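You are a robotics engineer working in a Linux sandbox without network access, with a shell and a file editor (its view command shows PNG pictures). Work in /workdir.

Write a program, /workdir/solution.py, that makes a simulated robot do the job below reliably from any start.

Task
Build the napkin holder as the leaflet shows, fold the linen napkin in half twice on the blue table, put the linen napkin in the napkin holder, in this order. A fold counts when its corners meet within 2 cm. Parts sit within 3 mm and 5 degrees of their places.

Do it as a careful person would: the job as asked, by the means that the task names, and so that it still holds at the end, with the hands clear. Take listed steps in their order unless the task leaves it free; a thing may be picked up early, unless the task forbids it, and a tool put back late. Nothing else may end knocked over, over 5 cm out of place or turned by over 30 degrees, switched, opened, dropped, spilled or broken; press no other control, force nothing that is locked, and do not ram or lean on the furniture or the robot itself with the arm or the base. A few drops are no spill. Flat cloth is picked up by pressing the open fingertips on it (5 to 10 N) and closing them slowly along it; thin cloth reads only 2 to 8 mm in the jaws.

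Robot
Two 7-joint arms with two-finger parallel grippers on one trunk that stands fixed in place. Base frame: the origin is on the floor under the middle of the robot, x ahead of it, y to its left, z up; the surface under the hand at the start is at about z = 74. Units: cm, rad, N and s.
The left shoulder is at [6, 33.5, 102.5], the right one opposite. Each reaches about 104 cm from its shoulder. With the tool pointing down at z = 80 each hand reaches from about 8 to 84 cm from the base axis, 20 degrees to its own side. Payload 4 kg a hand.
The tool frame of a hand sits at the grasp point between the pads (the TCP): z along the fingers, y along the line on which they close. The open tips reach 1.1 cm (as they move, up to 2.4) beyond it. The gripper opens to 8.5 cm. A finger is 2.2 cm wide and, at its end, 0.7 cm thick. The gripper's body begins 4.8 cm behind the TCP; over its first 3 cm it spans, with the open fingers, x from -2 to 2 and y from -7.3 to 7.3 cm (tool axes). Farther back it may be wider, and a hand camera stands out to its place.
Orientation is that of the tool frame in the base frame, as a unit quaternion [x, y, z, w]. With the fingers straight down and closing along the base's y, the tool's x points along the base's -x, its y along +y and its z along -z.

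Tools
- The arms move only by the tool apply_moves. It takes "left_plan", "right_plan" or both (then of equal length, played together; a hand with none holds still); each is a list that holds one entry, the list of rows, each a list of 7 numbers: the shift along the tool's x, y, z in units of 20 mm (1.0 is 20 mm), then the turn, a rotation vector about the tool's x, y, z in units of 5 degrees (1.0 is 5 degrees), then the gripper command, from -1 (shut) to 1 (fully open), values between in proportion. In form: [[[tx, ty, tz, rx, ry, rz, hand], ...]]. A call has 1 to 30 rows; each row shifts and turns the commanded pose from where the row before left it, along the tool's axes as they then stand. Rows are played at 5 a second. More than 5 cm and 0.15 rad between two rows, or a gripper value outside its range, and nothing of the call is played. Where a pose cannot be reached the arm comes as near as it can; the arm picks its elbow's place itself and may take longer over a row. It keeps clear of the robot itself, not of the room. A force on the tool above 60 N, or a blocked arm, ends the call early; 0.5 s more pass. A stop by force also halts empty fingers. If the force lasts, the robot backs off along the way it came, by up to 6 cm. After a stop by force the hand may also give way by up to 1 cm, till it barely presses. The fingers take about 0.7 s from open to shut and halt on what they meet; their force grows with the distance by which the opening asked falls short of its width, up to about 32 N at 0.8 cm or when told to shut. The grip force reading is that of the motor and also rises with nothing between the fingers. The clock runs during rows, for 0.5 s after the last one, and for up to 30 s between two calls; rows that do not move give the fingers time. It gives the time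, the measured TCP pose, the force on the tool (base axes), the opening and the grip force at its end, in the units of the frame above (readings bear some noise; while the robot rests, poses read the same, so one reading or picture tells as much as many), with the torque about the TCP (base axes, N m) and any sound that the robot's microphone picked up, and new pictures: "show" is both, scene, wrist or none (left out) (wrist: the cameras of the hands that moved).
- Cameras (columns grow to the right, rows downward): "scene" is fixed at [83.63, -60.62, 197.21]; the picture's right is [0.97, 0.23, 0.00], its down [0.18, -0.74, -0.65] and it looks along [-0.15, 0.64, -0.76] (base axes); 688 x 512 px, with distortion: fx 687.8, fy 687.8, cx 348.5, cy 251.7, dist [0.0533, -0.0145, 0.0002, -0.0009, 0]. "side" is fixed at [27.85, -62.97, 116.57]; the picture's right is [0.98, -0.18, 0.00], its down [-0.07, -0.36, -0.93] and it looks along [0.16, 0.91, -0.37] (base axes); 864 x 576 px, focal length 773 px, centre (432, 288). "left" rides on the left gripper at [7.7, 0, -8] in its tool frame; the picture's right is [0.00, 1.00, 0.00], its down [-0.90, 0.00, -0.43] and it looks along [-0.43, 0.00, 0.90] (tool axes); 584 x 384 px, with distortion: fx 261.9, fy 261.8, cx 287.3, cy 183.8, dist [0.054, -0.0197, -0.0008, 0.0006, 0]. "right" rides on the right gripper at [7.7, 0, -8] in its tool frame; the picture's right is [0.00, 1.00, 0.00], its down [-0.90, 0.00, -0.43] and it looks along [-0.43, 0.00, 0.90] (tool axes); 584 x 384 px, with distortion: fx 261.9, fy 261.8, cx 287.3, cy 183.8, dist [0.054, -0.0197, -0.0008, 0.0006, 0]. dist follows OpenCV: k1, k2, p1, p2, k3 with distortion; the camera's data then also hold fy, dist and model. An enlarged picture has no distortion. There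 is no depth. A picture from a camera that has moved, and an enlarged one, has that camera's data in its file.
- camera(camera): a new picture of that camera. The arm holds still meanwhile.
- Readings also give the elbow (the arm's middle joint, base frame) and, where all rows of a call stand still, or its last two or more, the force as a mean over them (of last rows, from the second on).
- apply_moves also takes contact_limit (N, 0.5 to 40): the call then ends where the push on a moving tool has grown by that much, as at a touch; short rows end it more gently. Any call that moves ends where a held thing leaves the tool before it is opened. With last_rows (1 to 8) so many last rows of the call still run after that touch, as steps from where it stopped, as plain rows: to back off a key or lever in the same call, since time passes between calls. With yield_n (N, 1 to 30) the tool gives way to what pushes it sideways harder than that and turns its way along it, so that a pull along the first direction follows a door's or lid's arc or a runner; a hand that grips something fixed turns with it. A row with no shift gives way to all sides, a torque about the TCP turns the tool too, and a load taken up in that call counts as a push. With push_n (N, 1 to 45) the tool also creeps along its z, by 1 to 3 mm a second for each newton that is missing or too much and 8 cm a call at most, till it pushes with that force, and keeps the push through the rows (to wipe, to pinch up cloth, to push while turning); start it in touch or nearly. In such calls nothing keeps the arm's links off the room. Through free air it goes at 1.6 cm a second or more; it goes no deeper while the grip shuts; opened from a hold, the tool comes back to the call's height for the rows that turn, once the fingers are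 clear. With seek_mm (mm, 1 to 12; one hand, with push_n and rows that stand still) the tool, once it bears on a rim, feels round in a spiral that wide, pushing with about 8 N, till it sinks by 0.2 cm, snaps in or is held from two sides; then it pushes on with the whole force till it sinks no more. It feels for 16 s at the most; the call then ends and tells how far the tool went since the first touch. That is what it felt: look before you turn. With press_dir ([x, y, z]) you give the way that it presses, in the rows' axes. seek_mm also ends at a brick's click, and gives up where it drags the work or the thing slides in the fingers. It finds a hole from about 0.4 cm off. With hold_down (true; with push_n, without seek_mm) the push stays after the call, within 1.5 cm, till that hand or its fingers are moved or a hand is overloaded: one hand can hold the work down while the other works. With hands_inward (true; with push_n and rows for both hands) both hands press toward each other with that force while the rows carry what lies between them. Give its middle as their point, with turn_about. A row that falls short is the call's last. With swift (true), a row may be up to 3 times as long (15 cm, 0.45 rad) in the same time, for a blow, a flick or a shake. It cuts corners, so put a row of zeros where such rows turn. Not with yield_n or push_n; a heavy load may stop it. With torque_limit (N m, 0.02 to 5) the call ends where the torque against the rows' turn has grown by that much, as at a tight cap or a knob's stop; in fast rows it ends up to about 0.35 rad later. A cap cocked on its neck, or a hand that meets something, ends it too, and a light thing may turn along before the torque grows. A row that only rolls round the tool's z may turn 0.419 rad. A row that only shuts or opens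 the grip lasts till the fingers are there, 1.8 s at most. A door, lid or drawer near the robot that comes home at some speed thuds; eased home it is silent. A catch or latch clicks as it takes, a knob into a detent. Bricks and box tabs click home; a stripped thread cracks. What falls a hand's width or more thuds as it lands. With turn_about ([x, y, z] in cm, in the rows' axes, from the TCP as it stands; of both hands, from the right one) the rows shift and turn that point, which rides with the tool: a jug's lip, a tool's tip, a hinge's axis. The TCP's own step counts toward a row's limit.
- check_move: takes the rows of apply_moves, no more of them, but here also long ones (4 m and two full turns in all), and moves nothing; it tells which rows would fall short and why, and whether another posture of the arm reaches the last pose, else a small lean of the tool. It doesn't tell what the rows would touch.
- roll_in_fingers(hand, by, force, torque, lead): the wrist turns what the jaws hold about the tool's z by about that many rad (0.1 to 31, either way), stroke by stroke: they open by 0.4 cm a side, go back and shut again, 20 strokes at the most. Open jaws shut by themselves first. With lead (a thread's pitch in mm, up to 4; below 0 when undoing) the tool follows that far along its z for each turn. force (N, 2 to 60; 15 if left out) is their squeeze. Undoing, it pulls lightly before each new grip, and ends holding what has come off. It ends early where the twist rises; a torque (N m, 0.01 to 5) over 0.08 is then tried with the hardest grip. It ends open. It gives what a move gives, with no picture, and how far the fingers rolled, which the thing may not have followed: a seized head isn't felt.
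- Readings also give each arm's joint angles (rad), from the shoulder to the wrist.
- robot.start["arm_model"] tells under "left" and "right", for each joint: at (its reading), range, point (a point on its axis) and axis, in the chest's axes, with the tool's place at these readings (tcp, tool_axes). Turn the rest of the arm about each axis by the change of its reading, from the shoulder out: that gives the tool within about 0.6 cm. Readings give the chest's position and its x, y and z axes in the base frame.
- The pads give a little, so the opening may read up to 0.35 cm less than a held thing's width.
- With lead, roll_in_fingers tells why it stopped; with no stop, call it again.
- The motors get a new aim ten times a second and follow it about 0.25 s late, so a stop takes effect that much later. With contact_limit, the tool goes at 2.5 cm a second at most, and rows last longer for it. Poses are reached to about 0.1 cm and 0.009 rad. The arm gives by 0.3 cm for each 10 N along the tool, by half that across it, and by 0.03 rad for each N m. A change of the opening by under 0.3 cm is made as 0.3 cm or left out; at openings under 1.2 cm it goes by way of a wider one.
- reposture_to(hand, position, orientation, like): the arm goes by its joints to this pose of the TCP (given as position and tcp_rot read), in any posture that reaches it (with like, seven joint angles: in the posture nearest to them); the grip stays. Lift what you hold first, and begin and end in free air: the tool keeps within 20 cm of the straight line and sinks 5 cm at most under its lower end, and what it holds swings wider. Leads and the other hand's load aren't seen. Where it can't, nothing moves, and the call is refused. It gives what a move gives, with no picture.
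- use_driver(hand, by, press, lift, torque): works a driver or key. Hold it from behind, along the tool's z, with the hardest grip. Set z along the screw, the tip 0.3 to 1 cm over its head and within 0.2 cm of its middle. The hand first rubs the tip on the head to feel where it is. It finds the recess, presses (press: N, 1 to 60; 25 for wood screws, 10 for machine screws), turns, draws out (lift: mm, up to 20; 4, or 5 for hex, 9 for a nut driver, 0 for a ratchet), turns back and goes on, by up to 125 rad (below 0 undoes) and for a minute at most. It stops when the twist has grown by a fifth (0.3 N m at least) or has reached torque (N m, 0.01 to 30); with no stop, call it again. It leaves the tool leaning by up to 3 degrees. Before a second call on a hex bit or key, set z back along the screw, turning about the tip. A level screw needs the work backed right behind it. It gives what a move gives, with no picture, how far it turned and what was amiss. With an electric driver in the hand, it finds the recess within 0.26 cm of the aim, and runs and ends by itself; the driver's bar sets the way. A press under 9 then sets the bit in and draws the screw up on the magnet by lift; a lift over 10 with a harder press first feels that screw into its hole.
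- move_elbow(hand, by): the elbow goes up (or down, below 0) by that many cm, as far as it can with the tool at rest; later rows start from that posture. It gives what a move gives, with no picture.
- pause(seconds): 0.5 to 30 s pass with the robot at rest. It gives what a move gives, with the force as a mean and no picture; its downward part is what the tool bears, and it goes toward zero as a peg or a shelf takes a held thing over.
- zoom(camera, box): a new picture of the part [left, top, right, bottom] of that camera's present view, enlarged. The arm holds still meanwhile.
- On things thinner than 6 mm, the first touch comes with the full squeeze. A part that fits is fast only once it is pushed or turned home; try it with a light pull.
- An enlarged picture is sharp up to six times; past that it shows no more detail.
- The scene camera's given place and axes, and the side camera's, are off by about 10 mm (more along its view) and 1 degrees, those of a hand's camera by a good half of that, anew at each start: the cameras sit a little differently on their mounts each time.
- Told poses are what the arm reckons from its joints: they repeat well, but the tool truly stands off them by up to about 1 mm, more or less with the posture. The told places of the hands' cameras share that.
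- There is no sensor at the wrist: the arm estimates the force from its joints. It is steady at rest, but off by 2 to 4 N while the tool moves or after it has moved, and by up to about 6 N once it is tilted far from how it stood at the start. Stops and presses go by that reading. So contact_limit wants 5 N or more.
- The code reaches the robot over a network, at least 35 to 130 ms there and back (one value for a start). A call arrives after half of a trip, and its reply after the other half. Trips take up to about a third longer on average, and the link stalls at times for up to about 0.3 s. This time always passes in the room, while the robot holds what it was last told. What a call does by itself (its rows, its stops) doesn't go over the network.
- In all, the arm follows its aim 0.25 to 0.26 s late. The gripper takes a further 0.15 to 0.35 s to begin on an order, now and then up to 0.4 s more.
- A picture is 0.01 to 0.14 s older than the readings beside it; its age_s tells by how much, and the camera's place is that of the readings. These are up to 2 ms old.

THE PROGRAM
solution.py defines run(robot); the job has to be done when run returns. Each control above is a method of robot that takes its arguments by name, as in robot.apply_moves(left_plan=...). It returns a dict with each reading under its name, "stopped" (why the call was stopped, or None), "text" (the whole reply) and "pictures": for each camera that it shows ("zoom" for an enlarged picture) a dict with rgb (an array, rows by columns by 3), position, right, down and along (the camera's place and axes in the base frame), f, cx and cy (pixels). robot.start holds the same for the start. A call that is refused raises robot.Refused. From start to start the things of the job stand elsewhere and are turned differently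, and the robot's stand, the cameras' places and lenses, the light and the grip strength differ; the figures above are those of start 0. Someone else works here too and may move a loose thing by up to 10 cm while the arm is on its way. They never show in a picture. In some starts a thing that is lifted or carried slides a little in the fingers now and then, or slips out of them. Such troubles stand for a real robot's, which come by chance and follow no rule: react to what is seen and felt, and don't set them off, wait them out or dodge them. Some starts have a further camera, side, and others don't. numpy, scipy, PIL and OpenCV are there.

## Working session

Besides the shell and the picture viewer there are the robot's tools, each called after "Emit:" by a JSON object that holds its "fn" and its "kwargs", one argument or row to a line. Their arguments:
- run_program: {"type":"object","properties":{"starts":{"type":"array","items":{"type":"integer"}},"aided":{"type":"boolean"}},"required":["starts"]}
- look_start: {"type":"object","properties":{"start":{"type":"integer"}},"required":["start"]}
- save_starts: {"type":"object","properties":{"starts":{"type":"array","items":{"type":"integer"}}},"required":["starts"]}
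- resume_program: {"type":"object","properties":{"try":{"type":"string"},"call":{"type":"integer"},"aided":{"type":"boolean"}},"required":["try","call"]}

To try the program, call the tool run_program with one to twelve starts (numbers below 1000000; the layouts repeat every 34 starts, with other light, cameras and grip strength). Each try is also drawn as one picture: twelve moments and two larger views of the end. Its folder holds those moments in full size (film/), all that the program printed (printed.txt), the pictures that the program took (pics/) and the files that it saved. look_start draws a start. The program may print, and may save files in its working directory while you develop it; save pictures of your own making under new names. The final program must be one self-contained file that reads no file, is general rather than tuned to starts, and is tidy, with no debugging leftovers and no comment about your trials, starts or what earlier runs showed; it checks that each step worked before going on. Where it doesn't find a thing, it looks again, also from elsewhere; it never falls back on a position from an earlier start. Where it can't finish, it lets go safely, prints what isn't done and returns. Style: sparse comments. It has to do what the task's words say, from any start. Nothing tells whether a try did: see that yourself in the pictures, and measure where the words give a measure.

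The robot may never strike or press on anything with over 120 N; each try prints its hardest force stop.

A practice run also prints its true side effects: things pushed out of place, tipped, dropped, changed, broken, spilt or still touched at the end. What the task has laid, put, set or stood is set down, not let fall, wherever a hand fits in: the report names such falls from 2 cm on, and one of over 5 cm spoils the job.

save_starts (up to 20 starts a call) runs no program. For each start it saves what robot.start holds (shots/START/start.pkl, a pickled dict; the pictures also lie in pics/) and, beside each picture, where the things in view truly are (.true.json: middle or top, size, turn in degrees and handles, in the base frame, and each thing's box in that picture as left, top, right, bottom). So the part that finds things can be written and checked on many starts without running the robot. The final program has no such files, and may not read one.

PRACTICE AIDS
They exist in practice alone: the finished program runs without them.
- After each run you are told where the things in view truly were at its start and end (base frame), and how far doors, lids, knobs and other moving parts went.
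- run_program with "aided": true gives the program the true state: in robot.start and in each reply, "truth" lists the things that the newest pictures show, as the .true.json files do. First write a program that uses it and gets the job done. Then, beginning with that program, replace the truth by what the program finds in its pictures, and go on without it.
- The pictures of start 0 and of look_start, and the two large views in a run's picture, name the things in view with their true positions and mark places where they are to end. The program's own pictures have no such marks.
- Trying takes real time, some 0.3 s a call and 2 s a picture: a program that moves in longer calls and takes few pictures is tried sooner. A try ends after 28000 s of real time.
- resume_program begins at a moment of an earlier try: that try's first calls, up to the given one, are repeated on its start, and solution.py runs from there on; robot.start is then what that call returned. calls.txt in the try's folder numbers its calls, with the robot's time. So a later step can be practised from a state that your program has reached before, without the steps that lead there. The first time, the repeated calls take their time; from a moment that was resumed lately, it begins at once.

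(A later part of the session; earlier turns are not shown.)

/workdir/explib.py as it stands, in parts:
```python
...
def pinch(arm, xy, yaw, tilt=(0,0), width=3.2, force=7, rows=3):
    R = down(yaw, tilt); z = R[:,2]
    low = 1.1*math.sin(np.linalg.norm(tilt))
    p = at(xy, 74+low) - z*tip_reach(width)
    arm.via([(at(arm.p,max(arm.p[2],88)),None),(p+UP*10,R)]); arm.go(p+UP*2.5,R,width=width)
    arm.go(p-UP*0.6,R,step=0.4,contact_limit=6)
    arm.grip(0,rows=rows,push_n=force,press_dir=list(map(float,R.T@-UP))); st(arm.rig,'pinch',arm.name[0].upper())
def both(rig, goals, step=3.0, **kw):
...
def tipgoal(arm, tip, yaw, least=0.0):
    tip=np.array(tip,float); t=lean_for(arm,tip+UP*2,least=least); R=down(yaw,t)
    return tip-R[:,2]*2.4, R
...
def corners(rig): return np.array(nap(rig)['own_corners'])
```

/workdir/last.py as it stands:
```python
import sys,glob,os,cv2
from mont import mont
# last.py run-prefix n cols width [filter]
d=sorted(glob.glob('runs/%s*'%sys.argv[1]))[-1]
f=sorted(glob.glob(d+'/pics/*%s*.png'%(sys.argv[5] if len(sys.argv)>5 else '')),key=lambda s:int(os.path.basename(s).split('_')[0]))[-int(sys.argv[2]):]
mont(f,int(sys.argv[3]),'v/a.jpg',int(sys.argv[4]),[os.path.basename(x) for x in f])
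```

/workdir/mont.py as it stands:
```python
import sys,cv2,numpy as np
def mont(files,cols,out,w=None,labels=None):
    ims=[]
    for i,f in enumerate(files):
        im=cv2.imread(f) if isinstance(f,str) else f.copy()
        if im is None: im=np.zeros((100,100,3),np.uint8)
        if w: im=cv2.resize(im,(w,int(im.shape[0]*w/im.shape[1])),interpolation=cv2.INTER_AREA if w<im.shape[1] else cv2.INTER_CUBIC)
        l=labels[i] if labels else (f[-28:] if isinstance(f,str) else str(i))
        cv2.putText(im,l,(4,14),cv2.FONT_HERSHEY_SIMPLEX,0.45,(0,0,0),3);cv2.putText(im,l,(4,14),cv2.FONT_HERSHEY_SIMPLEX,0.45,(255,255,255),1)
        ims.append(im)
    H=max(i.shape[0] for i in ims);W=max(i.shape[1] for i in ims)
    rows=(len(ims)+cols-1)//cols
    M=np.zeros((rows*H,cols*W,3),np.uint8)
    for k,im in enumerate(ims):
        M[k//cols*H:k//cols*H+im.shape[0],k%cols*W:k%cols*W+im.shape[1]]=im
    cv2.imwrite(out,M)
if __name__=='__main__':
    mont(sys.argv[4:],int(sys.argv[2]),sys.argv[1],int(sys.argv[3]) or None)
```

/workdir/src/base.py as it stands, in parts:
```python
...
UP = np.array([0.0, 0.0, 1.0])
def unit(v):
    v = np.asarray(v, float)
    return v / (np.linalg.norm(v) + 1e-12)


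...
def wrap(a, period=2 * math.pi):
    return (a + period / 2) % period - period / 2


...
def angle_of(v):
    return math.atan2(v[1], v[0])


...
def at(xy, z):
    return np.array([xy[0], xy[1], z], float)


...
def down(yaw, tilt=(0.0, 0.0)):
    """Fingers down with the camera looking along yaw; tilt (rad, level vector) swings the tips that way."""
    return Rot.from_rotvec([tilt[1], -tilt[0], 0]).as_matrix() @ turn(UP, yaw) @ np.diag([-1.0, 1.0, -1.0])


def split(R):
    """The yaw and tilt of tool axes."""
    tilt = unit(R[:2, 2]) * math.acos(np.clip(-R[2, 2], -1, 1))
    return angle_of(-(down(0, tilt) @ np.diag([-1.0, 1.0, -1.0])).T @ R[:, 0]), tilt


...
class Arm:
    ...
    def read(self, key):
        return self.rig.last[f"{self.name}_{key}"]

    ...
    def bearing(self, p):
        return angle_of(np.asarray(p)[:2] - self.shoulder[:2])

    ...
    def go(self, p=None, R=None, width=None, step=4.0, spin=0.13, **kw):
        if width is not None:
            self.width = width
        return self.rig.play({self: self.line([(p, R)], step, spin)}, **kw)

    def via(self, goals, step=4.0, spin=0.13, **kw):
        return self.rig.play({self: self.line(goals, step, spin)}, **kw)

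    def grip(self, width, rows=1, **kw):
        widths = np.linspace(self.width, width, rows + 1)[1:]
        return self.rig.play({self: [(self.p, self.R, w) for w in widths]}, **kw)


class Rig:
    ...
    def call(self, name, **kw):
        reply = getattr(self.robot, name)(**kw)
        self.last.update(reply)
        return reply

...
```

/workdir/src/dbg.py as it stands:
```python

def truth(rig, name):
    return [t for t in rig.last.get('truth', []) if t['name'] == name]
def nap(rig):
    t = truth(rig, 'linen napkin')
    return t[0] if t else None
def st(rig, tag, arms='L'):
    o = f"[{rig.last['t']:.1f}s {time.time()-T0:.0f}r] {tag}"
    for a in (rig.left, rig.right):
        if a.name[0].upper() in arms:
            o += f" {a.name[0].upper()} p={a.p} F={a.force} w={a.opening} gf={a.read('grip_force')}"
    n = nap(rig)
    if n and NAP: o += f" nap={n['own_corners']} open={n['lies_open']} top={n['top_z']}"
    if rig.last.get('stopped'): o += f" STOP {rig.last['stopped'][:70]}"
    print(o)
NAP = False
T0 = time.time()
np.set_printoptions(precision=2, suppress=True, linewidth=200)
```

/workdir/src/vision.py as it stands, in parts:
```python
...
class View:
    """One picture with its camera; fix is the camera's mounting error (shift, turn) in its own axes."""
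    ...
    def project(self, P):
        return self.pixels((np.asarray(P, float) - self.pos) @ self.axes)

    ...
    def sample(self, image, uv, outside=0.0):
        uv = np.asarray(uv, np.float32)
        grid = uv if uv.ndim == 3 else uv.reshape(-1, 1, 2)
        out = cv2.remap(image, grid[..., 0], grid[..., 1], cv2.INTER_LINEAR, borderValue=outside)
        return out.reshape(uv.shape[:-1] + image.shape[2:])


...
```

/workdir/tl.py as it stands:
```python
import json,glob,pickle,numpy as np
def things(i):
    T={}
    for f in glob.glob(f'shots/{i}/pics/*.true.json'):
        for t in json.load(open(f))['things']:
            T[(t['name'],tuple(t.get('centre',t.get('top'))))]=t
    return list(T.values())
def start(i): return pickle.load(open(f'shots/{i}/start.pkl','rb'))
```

Emit:
{"fn": "resume_program", "kwargs": {
  "try": "009_start0",
  "call": 153,
  "aided": true
}}

```text
start 0: the program ran to its end; ended at 310 s after 14 calls; force stops 0; side effects: none; picture: runs/010_start0/film.png
truly, at the start (base frame, cm): napkin holder middle [56.6, 6.3, 74.9], turned -6.0 degrees; corner post middle [38.2, 51.1, 76.4], turned 84.0 degrees; corner post middle [47.1, 35.6, 76.4], turned -125.0 degrees; corner post middle [53.5, 60.1, 76.4], turned 125.0 degrees; corner post middle [42.2, 47.5, 76.4], turned -111.0 degrees; side slat middle [56.8, 28.4, 75.8], turned -163.0 degrees; side slat middle [47.7, 41.4, 75.8], turned 179.0 degrees; side slat middle [65.4, 47.4, 75.8], turned -89.0 degrees; linen napkin middle [57.0, 71.2, 76.2], its own corners [[57.9, 68.5, 74.6], [64.5, 63.5, 74.9], [65.4, 71.6, 77.6], [42.3, 77.5, 74.2]], 24% lying open; blue table top [68.5, 49.0, 74.0], turned 180.0 degrees; napkin holder top [56.6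, 6.3, 75.8], turned -6.0 degrees
truly, at the end (base frame, cm): napkin holder middle [56.6, 6.3, 74.9], turned -6.0 degrees; corner post middle [67.5, -13.2, 75.1], turned -90.0 degrees; corner post middle [43.2, -4.5, 77.0], turned -96.0 degrees; corner post middle [70.1, 17.1, 77.0], turned 84.0 degrees; corner post middle [45.8, 19.7, 77.0], turned -96.0 degrees; side slat middle [68.8, 5.0, 76.7], turned -96.0 degrees; side slat middle [44.5, 7.5, 76.7], turned 84.0 degrees; side slat middle [57.9, 18.4, 76.7], turned 174.0 degrees; linen napkin middle [44.2, 54.3, 75.0], its own corners [[39.4, 67.0, 75.0], [39.8, 33.3, 74.5], [47.3, 52.2, 75.9], [60.8, 57.1, 74.1]], 31% lying open; blue table top [68.5, 49.0, 74.0], turned 180.0 degrees; napkin holder top [56.6, 6.3, 75.8], turned -6.0 degrees
[284.3s 117r] pinch L p=[54.38 58.66 76.55] F=[ 0.9 -0.4  7.4] w=0.21 gf=4.7 nap=[[56.1, 58.4, 75.3], [37.7, 34.4, 77.8], [52.0, 43.8, 74.1], [40.0, 72.1, 74.0]] open=0.38 top=80.3
[289.8s 134r] hem L p=[ 57.79  64.93 112.09] F=[ 2.4 -1.5  2.5] w=0.21 gf=4.5 R p=[ 56.91  35.44 111.48] F=[0.1 2.5 0.1] w=0.17 gf=31.2 nap=[[59.0, 66.4, 110.9], [56.3, 34.2, 110.2], [59.9, 51.5, 102.4], [55.8, 56.7, 83.7]] open=0.14 top=113.4
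[297.1s 158r] flat L p=[38.02 64.94 77.57] F=[ 2.3 -1.4  0.6] w=0.21 gf=4.4 R p=[37.67 36.01 77.24] F=[ 0.3  0.3 -2.7] w=0.17 gf=31.7 nap=[[39.1, 66.3, 76.3], [36.8, 34.4, 76.8], [47.3, 52.2, 75.9], [60.8, 57.2, 74.1]] open=0.3 top=78.9
[309.5s 180r] flat2 L p=[ 41.99  52.11 105.18] F=[ 1.4 -0.9  2. ] w=8.53 gf=0.1 nap=[[39.4, 67.0, 75.0], [39.8, 33.3, 74.5], [47.3, 52.2, 75.9], [60.8, 57.1, 74.1]] open=0.31 top=76.9
```

```bash
cd /workdir; python3 last.py 010 5 3 560;  tail -1 runs/010_start0/calls.txt
```

```text
167 309.5 s apply_moves
```

View /workdir/v/a.jpg

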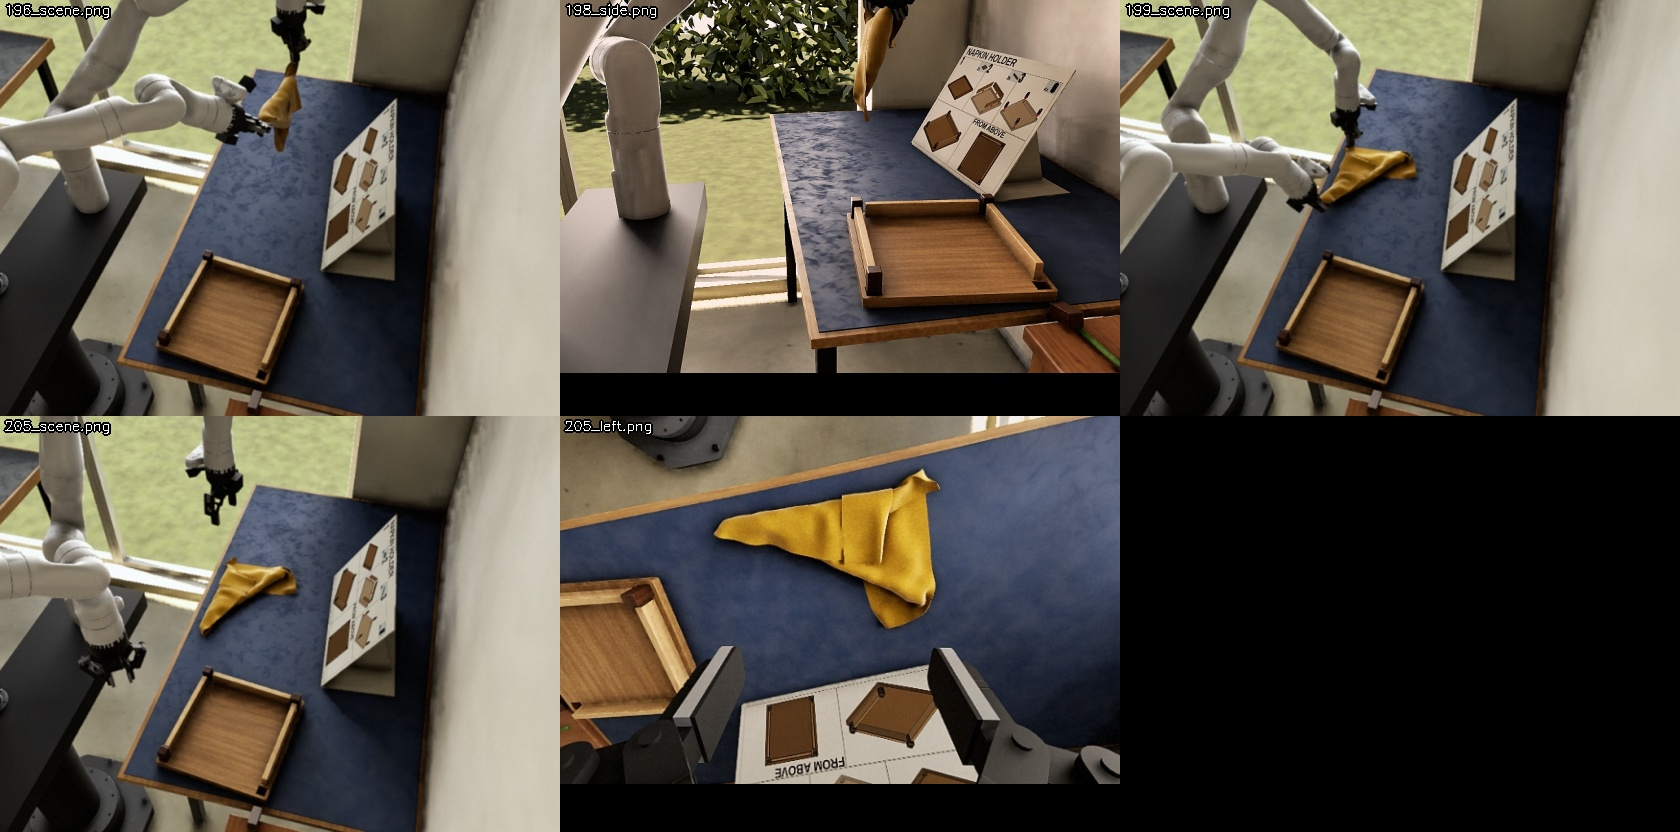

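```bash
cd /workdir; sed -n '156,161p' runs/010_start0/calls.txt | tr '\n' ';'; cat > exp.py <<'E'
def snap(rig,tag):
    rig.call('zoom',camera='scene',box=[150,20,490,320]); st(rig,tag,'')
def run(robot):
    rig = Rig(robot); L = rig.left; Rt = rig.right; Rt.width=L.width=0
    yaw=split(Rt.R)[0]
    W=30.0
    def S(a,w=W,x=48,zc=110,yc=48):
        d=np.array([0,math.cos(a),math.sin(a)])*w/2; c=np.array([x,yc,zc])
        return tipgoal(L,c+d,-2.3),tipgoal(Rt,c-d,yaw,0.4+max(a,0)*0.7)
    both(rig,[S(0),S(.5),S(1.0),S(1.4)]); rig.call('pause',seconds=1); snap(rig,'steep')
    both(rig,[S(1.0),S(.5),S(0)]); rig.call('pause',seconds=1); snap(rig,'level')
    both(rig,[S(.5),S(1.0),S(1.4),S(1.3,18,zc=116)]); rig.call('pause',seconds=1); snap(rig,'slack')
    both(rig,[S(1.2),S(.6),S(0)]); rig.call('pause',seconds=1); snap(rig,'level')
E
cat src/base.py src/vision.py src/dbg.py explib.py exp.py > solution.py
```

```text
156 277.6 s apply_moves;157 284.3 s apply_moves;158 288.1 s apply_moves;159 289.8 s pause;160 289.9 s camera;161 297.1 s apply_moves;
```

Emit:
{"fn": "resume_program", "kwargs": {
  "try": "010_start0",
  "call": 160,
  "aided": true
}}

```text
start 0: the program ran to its end; ended at 309 s after 12 calls; force stops 0; side effects: linen napkin is still touched; picture: runs/011_start0/film.png
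truly, at the start (base frame, cm): napkin holder middle [56.6, 6.3, 74.9], turned -6.0 degrees; corner post middle [38.2, 51.1, 76.4], turned 84.0 degrees; corner post middle [47.1, 35.6, 76.4], turned -125.0 degrees; corner post middle [53.5, 60.1, 76.4], turned 125.0 degrees; corner post middle [42.2, 47.5, 76.4], turned -111.0 degrees; side slat middle [56.8, 28.4, 75.8], turned -163.0 degrees; side slat middle [47.7, 41.4, 75.8], turned 179.0 degrees; side slat middle [65.4, 47.4, 75.8], turned -89.0 degrees; linen napkin middle [57.0, 71.2, 76.2], its own corners [[57.9, 68.5, 74.6], [64.5, 63.5, 74.9], [65.4, 71.6, 77.6], [42.3, 77.5, 74.2]], 24% lying open; blue table top [68.5, 49.0, 74.0], turned 180.0 degrees; napkin holder top [56.6, 6.3, 75.8], turned -6.0 degrees
truly, at the end (base frame, cm): napkin holder middle [56.6, 6.3, 74.9], turned -6.0 degrees; corner post middle [67.5, -13.2, 75.1], turned -90.0 degrees; corner post middle [43.2, -4.5, 77.0], turned -96.0 degrees; corner post middle [70.1, 17.1, 77.0], turned 84.0 degrees; corner post middle [45.8, 19.7, 77.0], turned -96.0 degrees; side slat middle [68.8, 5.0, 76.7], turned -96.0 degrees; side slat middle [44.5, 7.5, 76.7], turned 84.0 degrees; side slat middle [57.9, 18.4, 76.7], turned 174.0 degrees; linen napkin middle [46.4, 46.5, 98.0], its own corners [[49.1, 64.3, 111.1], [46.4, 30.5, 111.0], [47.1, 47.8, 86.7], [46.3, 58.9, 79.4]], 12% lying open; blue table top [68.5, 49.0, 74.0], turned 180.0 degrees; napkin holder top [56.6, 6.3, 75.8], turned -6.0 degrees
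[295.2s 85r] steep nap=[[49.1, 53.7, 125.1], [46.5, 42.9, 93.9], [49.5, 46.6, 99.5], [49.4, 53.0, 95.0]] open=0.11 top=125.1
[299.6s 103r] level nap=[[49.2, 64.4, 111.2], [46.4, 30.4, 111.1], [47.3, 45.2, 103.3], [50.8, 55.3, 80.1]] open=0.15 top=113.7
[304.3s 119r] slack nap=[[49.0, 53.9, 125.4], [46.6, 42.9, 93.9], [45.9, 55.4, 77.8], [53.7, 51.1, 94.2]] open=0.08 top=125.4
[308.8s 133r] level nap=[[49.1, 64.3, 111.1], [46.4, 30.5, 111.0], [47.1, 47.8, 86.7], [46.3, 58.9, 79.4]] open=0.12 top=113.7
```

```bash
cd /workdir; python3 last.py 011 4 4 480;  tail -1 runs/011_start0/calls.txt
```

```text
172 309.0 s zoom
```

View /workdir/v/a.jpg

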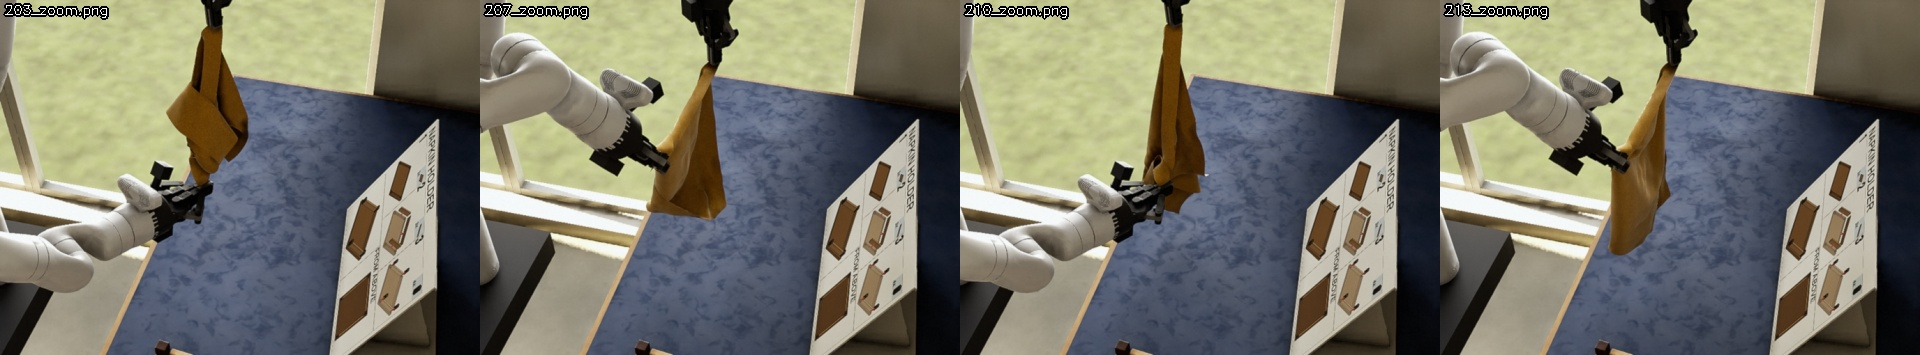

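```bash
cd /workdir; cat >> explib.py <<'E'
def snap(rig,tag):
    rig.call('zoom',camera='scene',box=[150,20,490,320]); st(rig,tag,'')
def top(rig,tag):
    rig.left.via([(rig.left.p+UP*5,None),([41,52,105],down(-0.15))]); rig.left.grip(8.5,show='wrist'); st(rig,tag,'')
def nice(L,p,yaws): return min(yaws,key=lambda y:abs(wrap(y-L.bearing(p)+1.9)))
E
cat > exp.py <<'E'
def run(robot):
    rig = Rig(robot); L = rig.left; Rt = rig.right; Rt.width=L.width=0
    yaw=split(Rt.R)[0]
    W=31.0
    G=lambda x,z,w:(tipgoal(L,[x,35+w,z],-2.3),tipgoal(Rt,[x,35,z],yaw,0.4))
    both(rig,[G(60,112,W)]); rig.call('pause',seconds=1); snap(rig,'wide')
    both(rig,[G(70,110,W),G(66,104,W),G(52,89,W),G(38,75,W)],step=2); st(rig,'flat','')
    L.grip(3); Rt.grip(3); L.go(L.p+UP*6); Rt.go(Rt.p-Rt.R[:,2]*8+UP*2); Rt.go([35,0,100],down(-1)); top(rig,'flat2')
    c=corners(rig); goal=c[1][:2]+c[3][:2]-c[0][:2]
    n=unit(goal-c[2][:2]); n2=unit(c[0][:2]-c[2][:2])
    pinch(L,c[2][:2]+n2*1.5,nice(L,c[2],[angle_of(n2),angle_of(-n2)]))
    L.via([(at((c[2][:2]+goal)/2,83),None),(at(goal+n2*2,77.5),None)],step=2); L.grip(3); top(rig,'pulled')
E
cat src/base.py src/vision.py src/dbg.py explib.py exp.py > solution.py
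```

```text
(no output)
```

Emit:
{"fn": "resume_program", "kwargs": {
  "try": "011_start0",
  "call": 172,
  "aided": true
}}

```text
start 0: the program ran to its end; ended at 358 s after 20 calls; force stops 0; side effects: none; picture: runs/012_start0/film.png
truly, at the start (base frame, cm): napkin holder middle [56.6, 6.3, 74.9], turned -6.0 degrees; corner post middle [38.2, 51.1, 76.4], turned 84.0 degrees; corner post middle [47.1, 35.6, 76.4], turned -125.0 degrees; corner post middle [53.5, 60.1, 76.4], turned 125.0 degrees; corner post middle [42.2, 47.5, 76.4], turned -111.0 degrees; side slat middle [56.8, 28.4, 75.8], turned -163.0 degrees; side slat middle [47.7, 41.4, 75.8], turned 179.0 degrees; side slat middle [65.4, 47.4, 75.8], turned -89.0 degrees; linen napkin middle [57.0, 71.2, 76.2], its own corners [[57.9, 68.5, 74.6], [64.5, 63.5, 74.9], [65.4, 71.6, 77.6], [42.3, 77.5, 74.2]], 24% lying open; blue table top [68.5, 49.0, 74.0], turned 180.0 degrees; napkin holder top [56.6, 6.3, 75.8], turned -6.0 degrees
truly, at the end (base frame, cm): napkin holder middle [56.6, 6.3, 74.9], turned -6.0 degrees; corner post middle [67.5, -13.2, 75.1], turned -90.0 degrees; corner post middle [43.2, -4.5, 77.0], turned -96.0 degrees; corner post middle [70.1, 17.1, 77.0], turned 84.0 degrees; corner post middle [45.8, 19.7, 77.0], turned -96.0 degrees; side slat middle [68.8, 5.0, 76.7], turned -96.0 degrees; side slat middle [44.5, 7.5, 76.7], turned 84.0 degrees; side slat middle [57.9, 18.4, 76.7], turned 174.0 degrees; linen napkin middle [53.5, 38.2, 74.7], its own corners [[58.6, 53.3, 77.5], [35.8, 32.5, 76.6], [63.6, 43.5, 74.1], [65.4, 42.7, 74.1]], 41% lying open; blue table top [68.5, 49.0, 74.0], turned 180.0 degrees; napkin holder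 top [56.6, 6.3, 75.8], turned -6.0 degrees
[312.2s 70r] wide nap=[[61.2, 67.1, 113.3], [58.2, 32.6, 112.1], [59.0, 49.6, 89.3], [58.1, 60.4, 81.3]] open=0.12 top=115.3
[319.9s 90r] flat nap=[[39.2, 67.8, 75.9], [36.9, 32.5, 76.8], [56.1, 49.1, 74.1], [64.3, 60.6, 74.1]] open=0.57 top=78.9
[334.0s 109r] flat2 nap=[[38.0, 65.9, 77.5], [34.2, 35.3, 77.3], [56.1, 49.1, 74.1], [64.2, 60.6, 74.1]] open=0.63 top=77.5
[348.5s 131r] pinch L p=[55.09 50.06 76.56] F=[ 1.1 -0.2  7.7] w=0.17 gf=16.9 nap=[[38.3, 65.9, 77.5], [34.4, 34.9, 77.4], [57.3, 50.1, 74.1], [62.9, 60.7, 74.1]] open=0.6 top=77.5
[358.1s 148r] pulled nap=[[58.6, 53.3, 77.5], [35.8, 32.5, 76.6], [63.6, 43.5, 74.1], [65.4, 42.7, 74.1]] open=0.41 top=77.5
```

```bash
cd /workdir; python3 last.py 012 3 3 560;  tail -1 runs/012_start0/calls.txt
```

```text
192 358.1 s apply_moves
```

View /workdir/v/a.jpg

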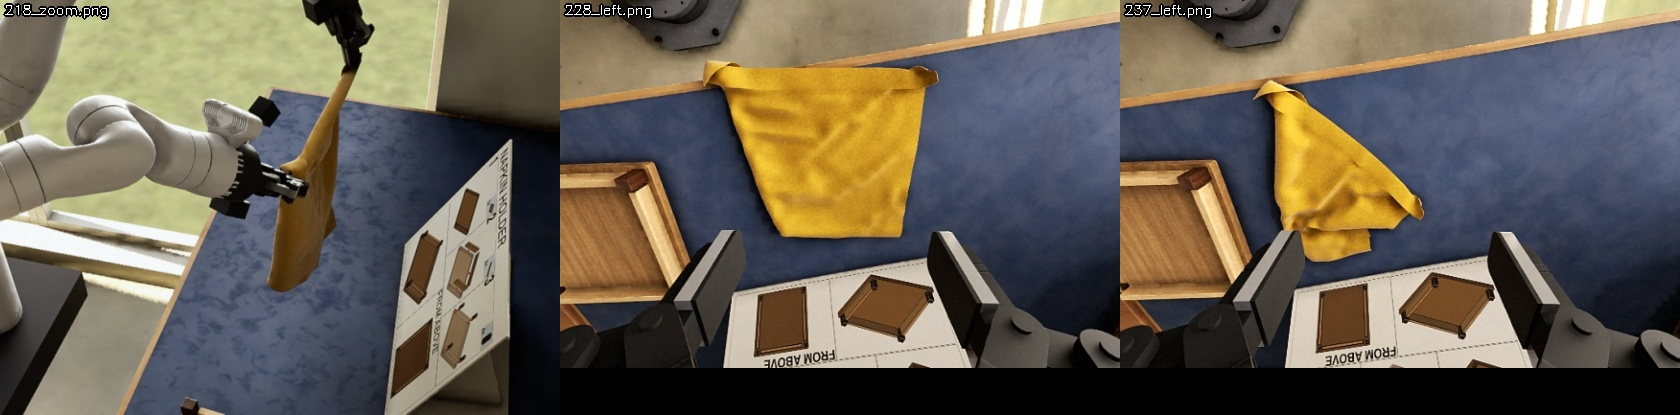

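```bash
cd /workdir; cat > t2.py <<'E'
exec(open('src/base.py').read()+open('src/vision.py').read())
from tl import *
from mont import mont
ims=[];ims2=[]
for i in range(34):
    s=start(i); v=View(s['pictures']['left'],None,8.5); T=things(i)
    n=[t for t in T if t['name']=='linen napkin'][0]; c=np.array(n['centre'])
    h=[t for t in T if t['name']=='napkin holder' and 'centre' in t][0]
    def col(P):
        uv=v.project(P); ok=v.sample(v.free,uv)>0.99
        return v.sample(v.rgb,uv)[ok].astype(float)
    rng=np.random.default_rng(0)
    a=col(c+rng.uniform(-3.5,3.5,(300,3))*[1,1,0]); w=col(np.array(h['centre'])+[0,0,.9]+rng.uniform(-8,8,(300,3))*[1,1,0])
    sl=np.concatenate([col(np.array(t['centre'])+[0,0,1.8]+rng.uniform(-.2,.2,(20,3))*[1,1,0]) for t in T if t['name']=='side slat'])
    po=np.concatenate([col(np.array(t['centre'])+[0,0,2]+rng.uniform(-.4,.4,(20,3))*[1,1,0]) for t in T if t['name']=='corner post'])
    tb=col(np.array([50,45,74])+rng.uniform(-12,12,(300,3))*[1,1,0])
    f=lambda a:' '.join('%3d'%x for x in np.median(a,0)) if len(a) else '  -   -   -'
    hue=lambda a:'%.2f'%np.median((a[:,1]-a[:,2])/(a[:,0]-a[:,2]+1e-3)) if len(a) else ' -  '
    if i%2==0 or i in(5,19,11): print('%2d cloth'%i,f(a),hue(a),'| base',f(w),hue(w),'| slat',f(sl),hue(sl),'| post',f(po),'| table',f(tb))
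    if i>=16: ims.append(v.rgb[...,::-1].copy())
mont(ims,6,'v/a.jpg',320,[str(i) for i in range(16,34)])
E
python3 t2.py
```

```text
 0 cloth 204 146  44 0.65 | base 184 130  72 0.51 | slat 234 192 131 0.60 | post  87  49  30 | table  56  61  81
 2 cloth 183 127  27 0.66 | base 197 154  89 0.60 | slat 233 209 153 0.69 | post  88  56  36 | table  73  88 107
 4 cloth 100  64  11 0.58 | base 163 116  65 0.53 | slat 204 170 108 0.64 | post  72  42  25 | table  44  53  71
 5 cloth 211 173  55 0.77 | base 140 100  58 0.51 | slat 202 171 121 0.61 | post  56  32  19 | table  33  41  58
 6 cloth 209 156  49 0.67 | base 223 175 104 0.60 | slat 254 241 176 0.85 | post 108  72  50 | table  82  98 130
 8 cloth  98  62  10 0.58 | base 170 119  67 0.51 | slat 184 144  97 0.56 | post  52  33  22 | table  52  61  81
10 cloth 181 134  33 0.67 | base 172 121  69 0.51 | slat 144 118  86 0.56 | post  82  45  28 | table  52  57  69
11 cloth 195 140  30 0.67 | base 205 152  92 0.53 | slat  42  50  69 0.70 | post  45  51  66 | table  61  71  97
12 cloth 204 178  62 0.82 | base 191 164 109 0.67 | slat 235 229 187 0.86 | post  83  59  43 | table  66  91 133
14 cloth 204 160  52 0.72 | base 207 167 105 0.61 | slat 238 215 170 0.66 | post  96  70  60 | table  82  96 104
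16 cloth 131  86  16 0.61 | base   -   -   -  -   | slat 190 158 118 0.57 | post  68  40  26 | table  42  49  63
18 cloth 254 245 153 0.92 | base 121  80  42 0.48 | slat 163 122  72 0.54 | post  61  32  19 | table  34  39  44
19 cloth 255 245 103 0.94 | base 138  98  54 0.52 | slat 195 158 100 0.61 | post  59  33  18 | table  40  48  57
20 cloth 132  91  22 0.63 | base 184 141  89 0.54 | slat  92  92  91 0.57 | post  86  54  38 | table  57  70 104
22 cloth 228 185  77 0.72 | base 190 139  82 0.52 | slat 234 198 141 0.61 | post 108  64  46 | table  62  73  99
24 cloth 198 153  42 0.71 | base 216 180 116 0.65 | slat 168 149 117 0.65 | post  83  63  54 | table  82  95 122
26 cloth 189 139  41 0.66 | base 155 109  63 0.50 | slat 216 180 126 0.60 | post  90  52  45 | table  52  61  85
28 cloth 195 159  50 0.74 | base   -   -   -  -   | slat 230 214 182 0.66 | post  92  62  50 | table  64  82 123
30 cloth 107  66  11 0.58 | base 175 125  73 0.52 | slat 225 194 149 0.62 | post  45  41  44 | table  50  55  73
32 cloth  98  62  15 0.55 | base 110  71  34 0.49 | slat 108  71  36 0.50 | post  25   9   4 | table  29  34  48
```

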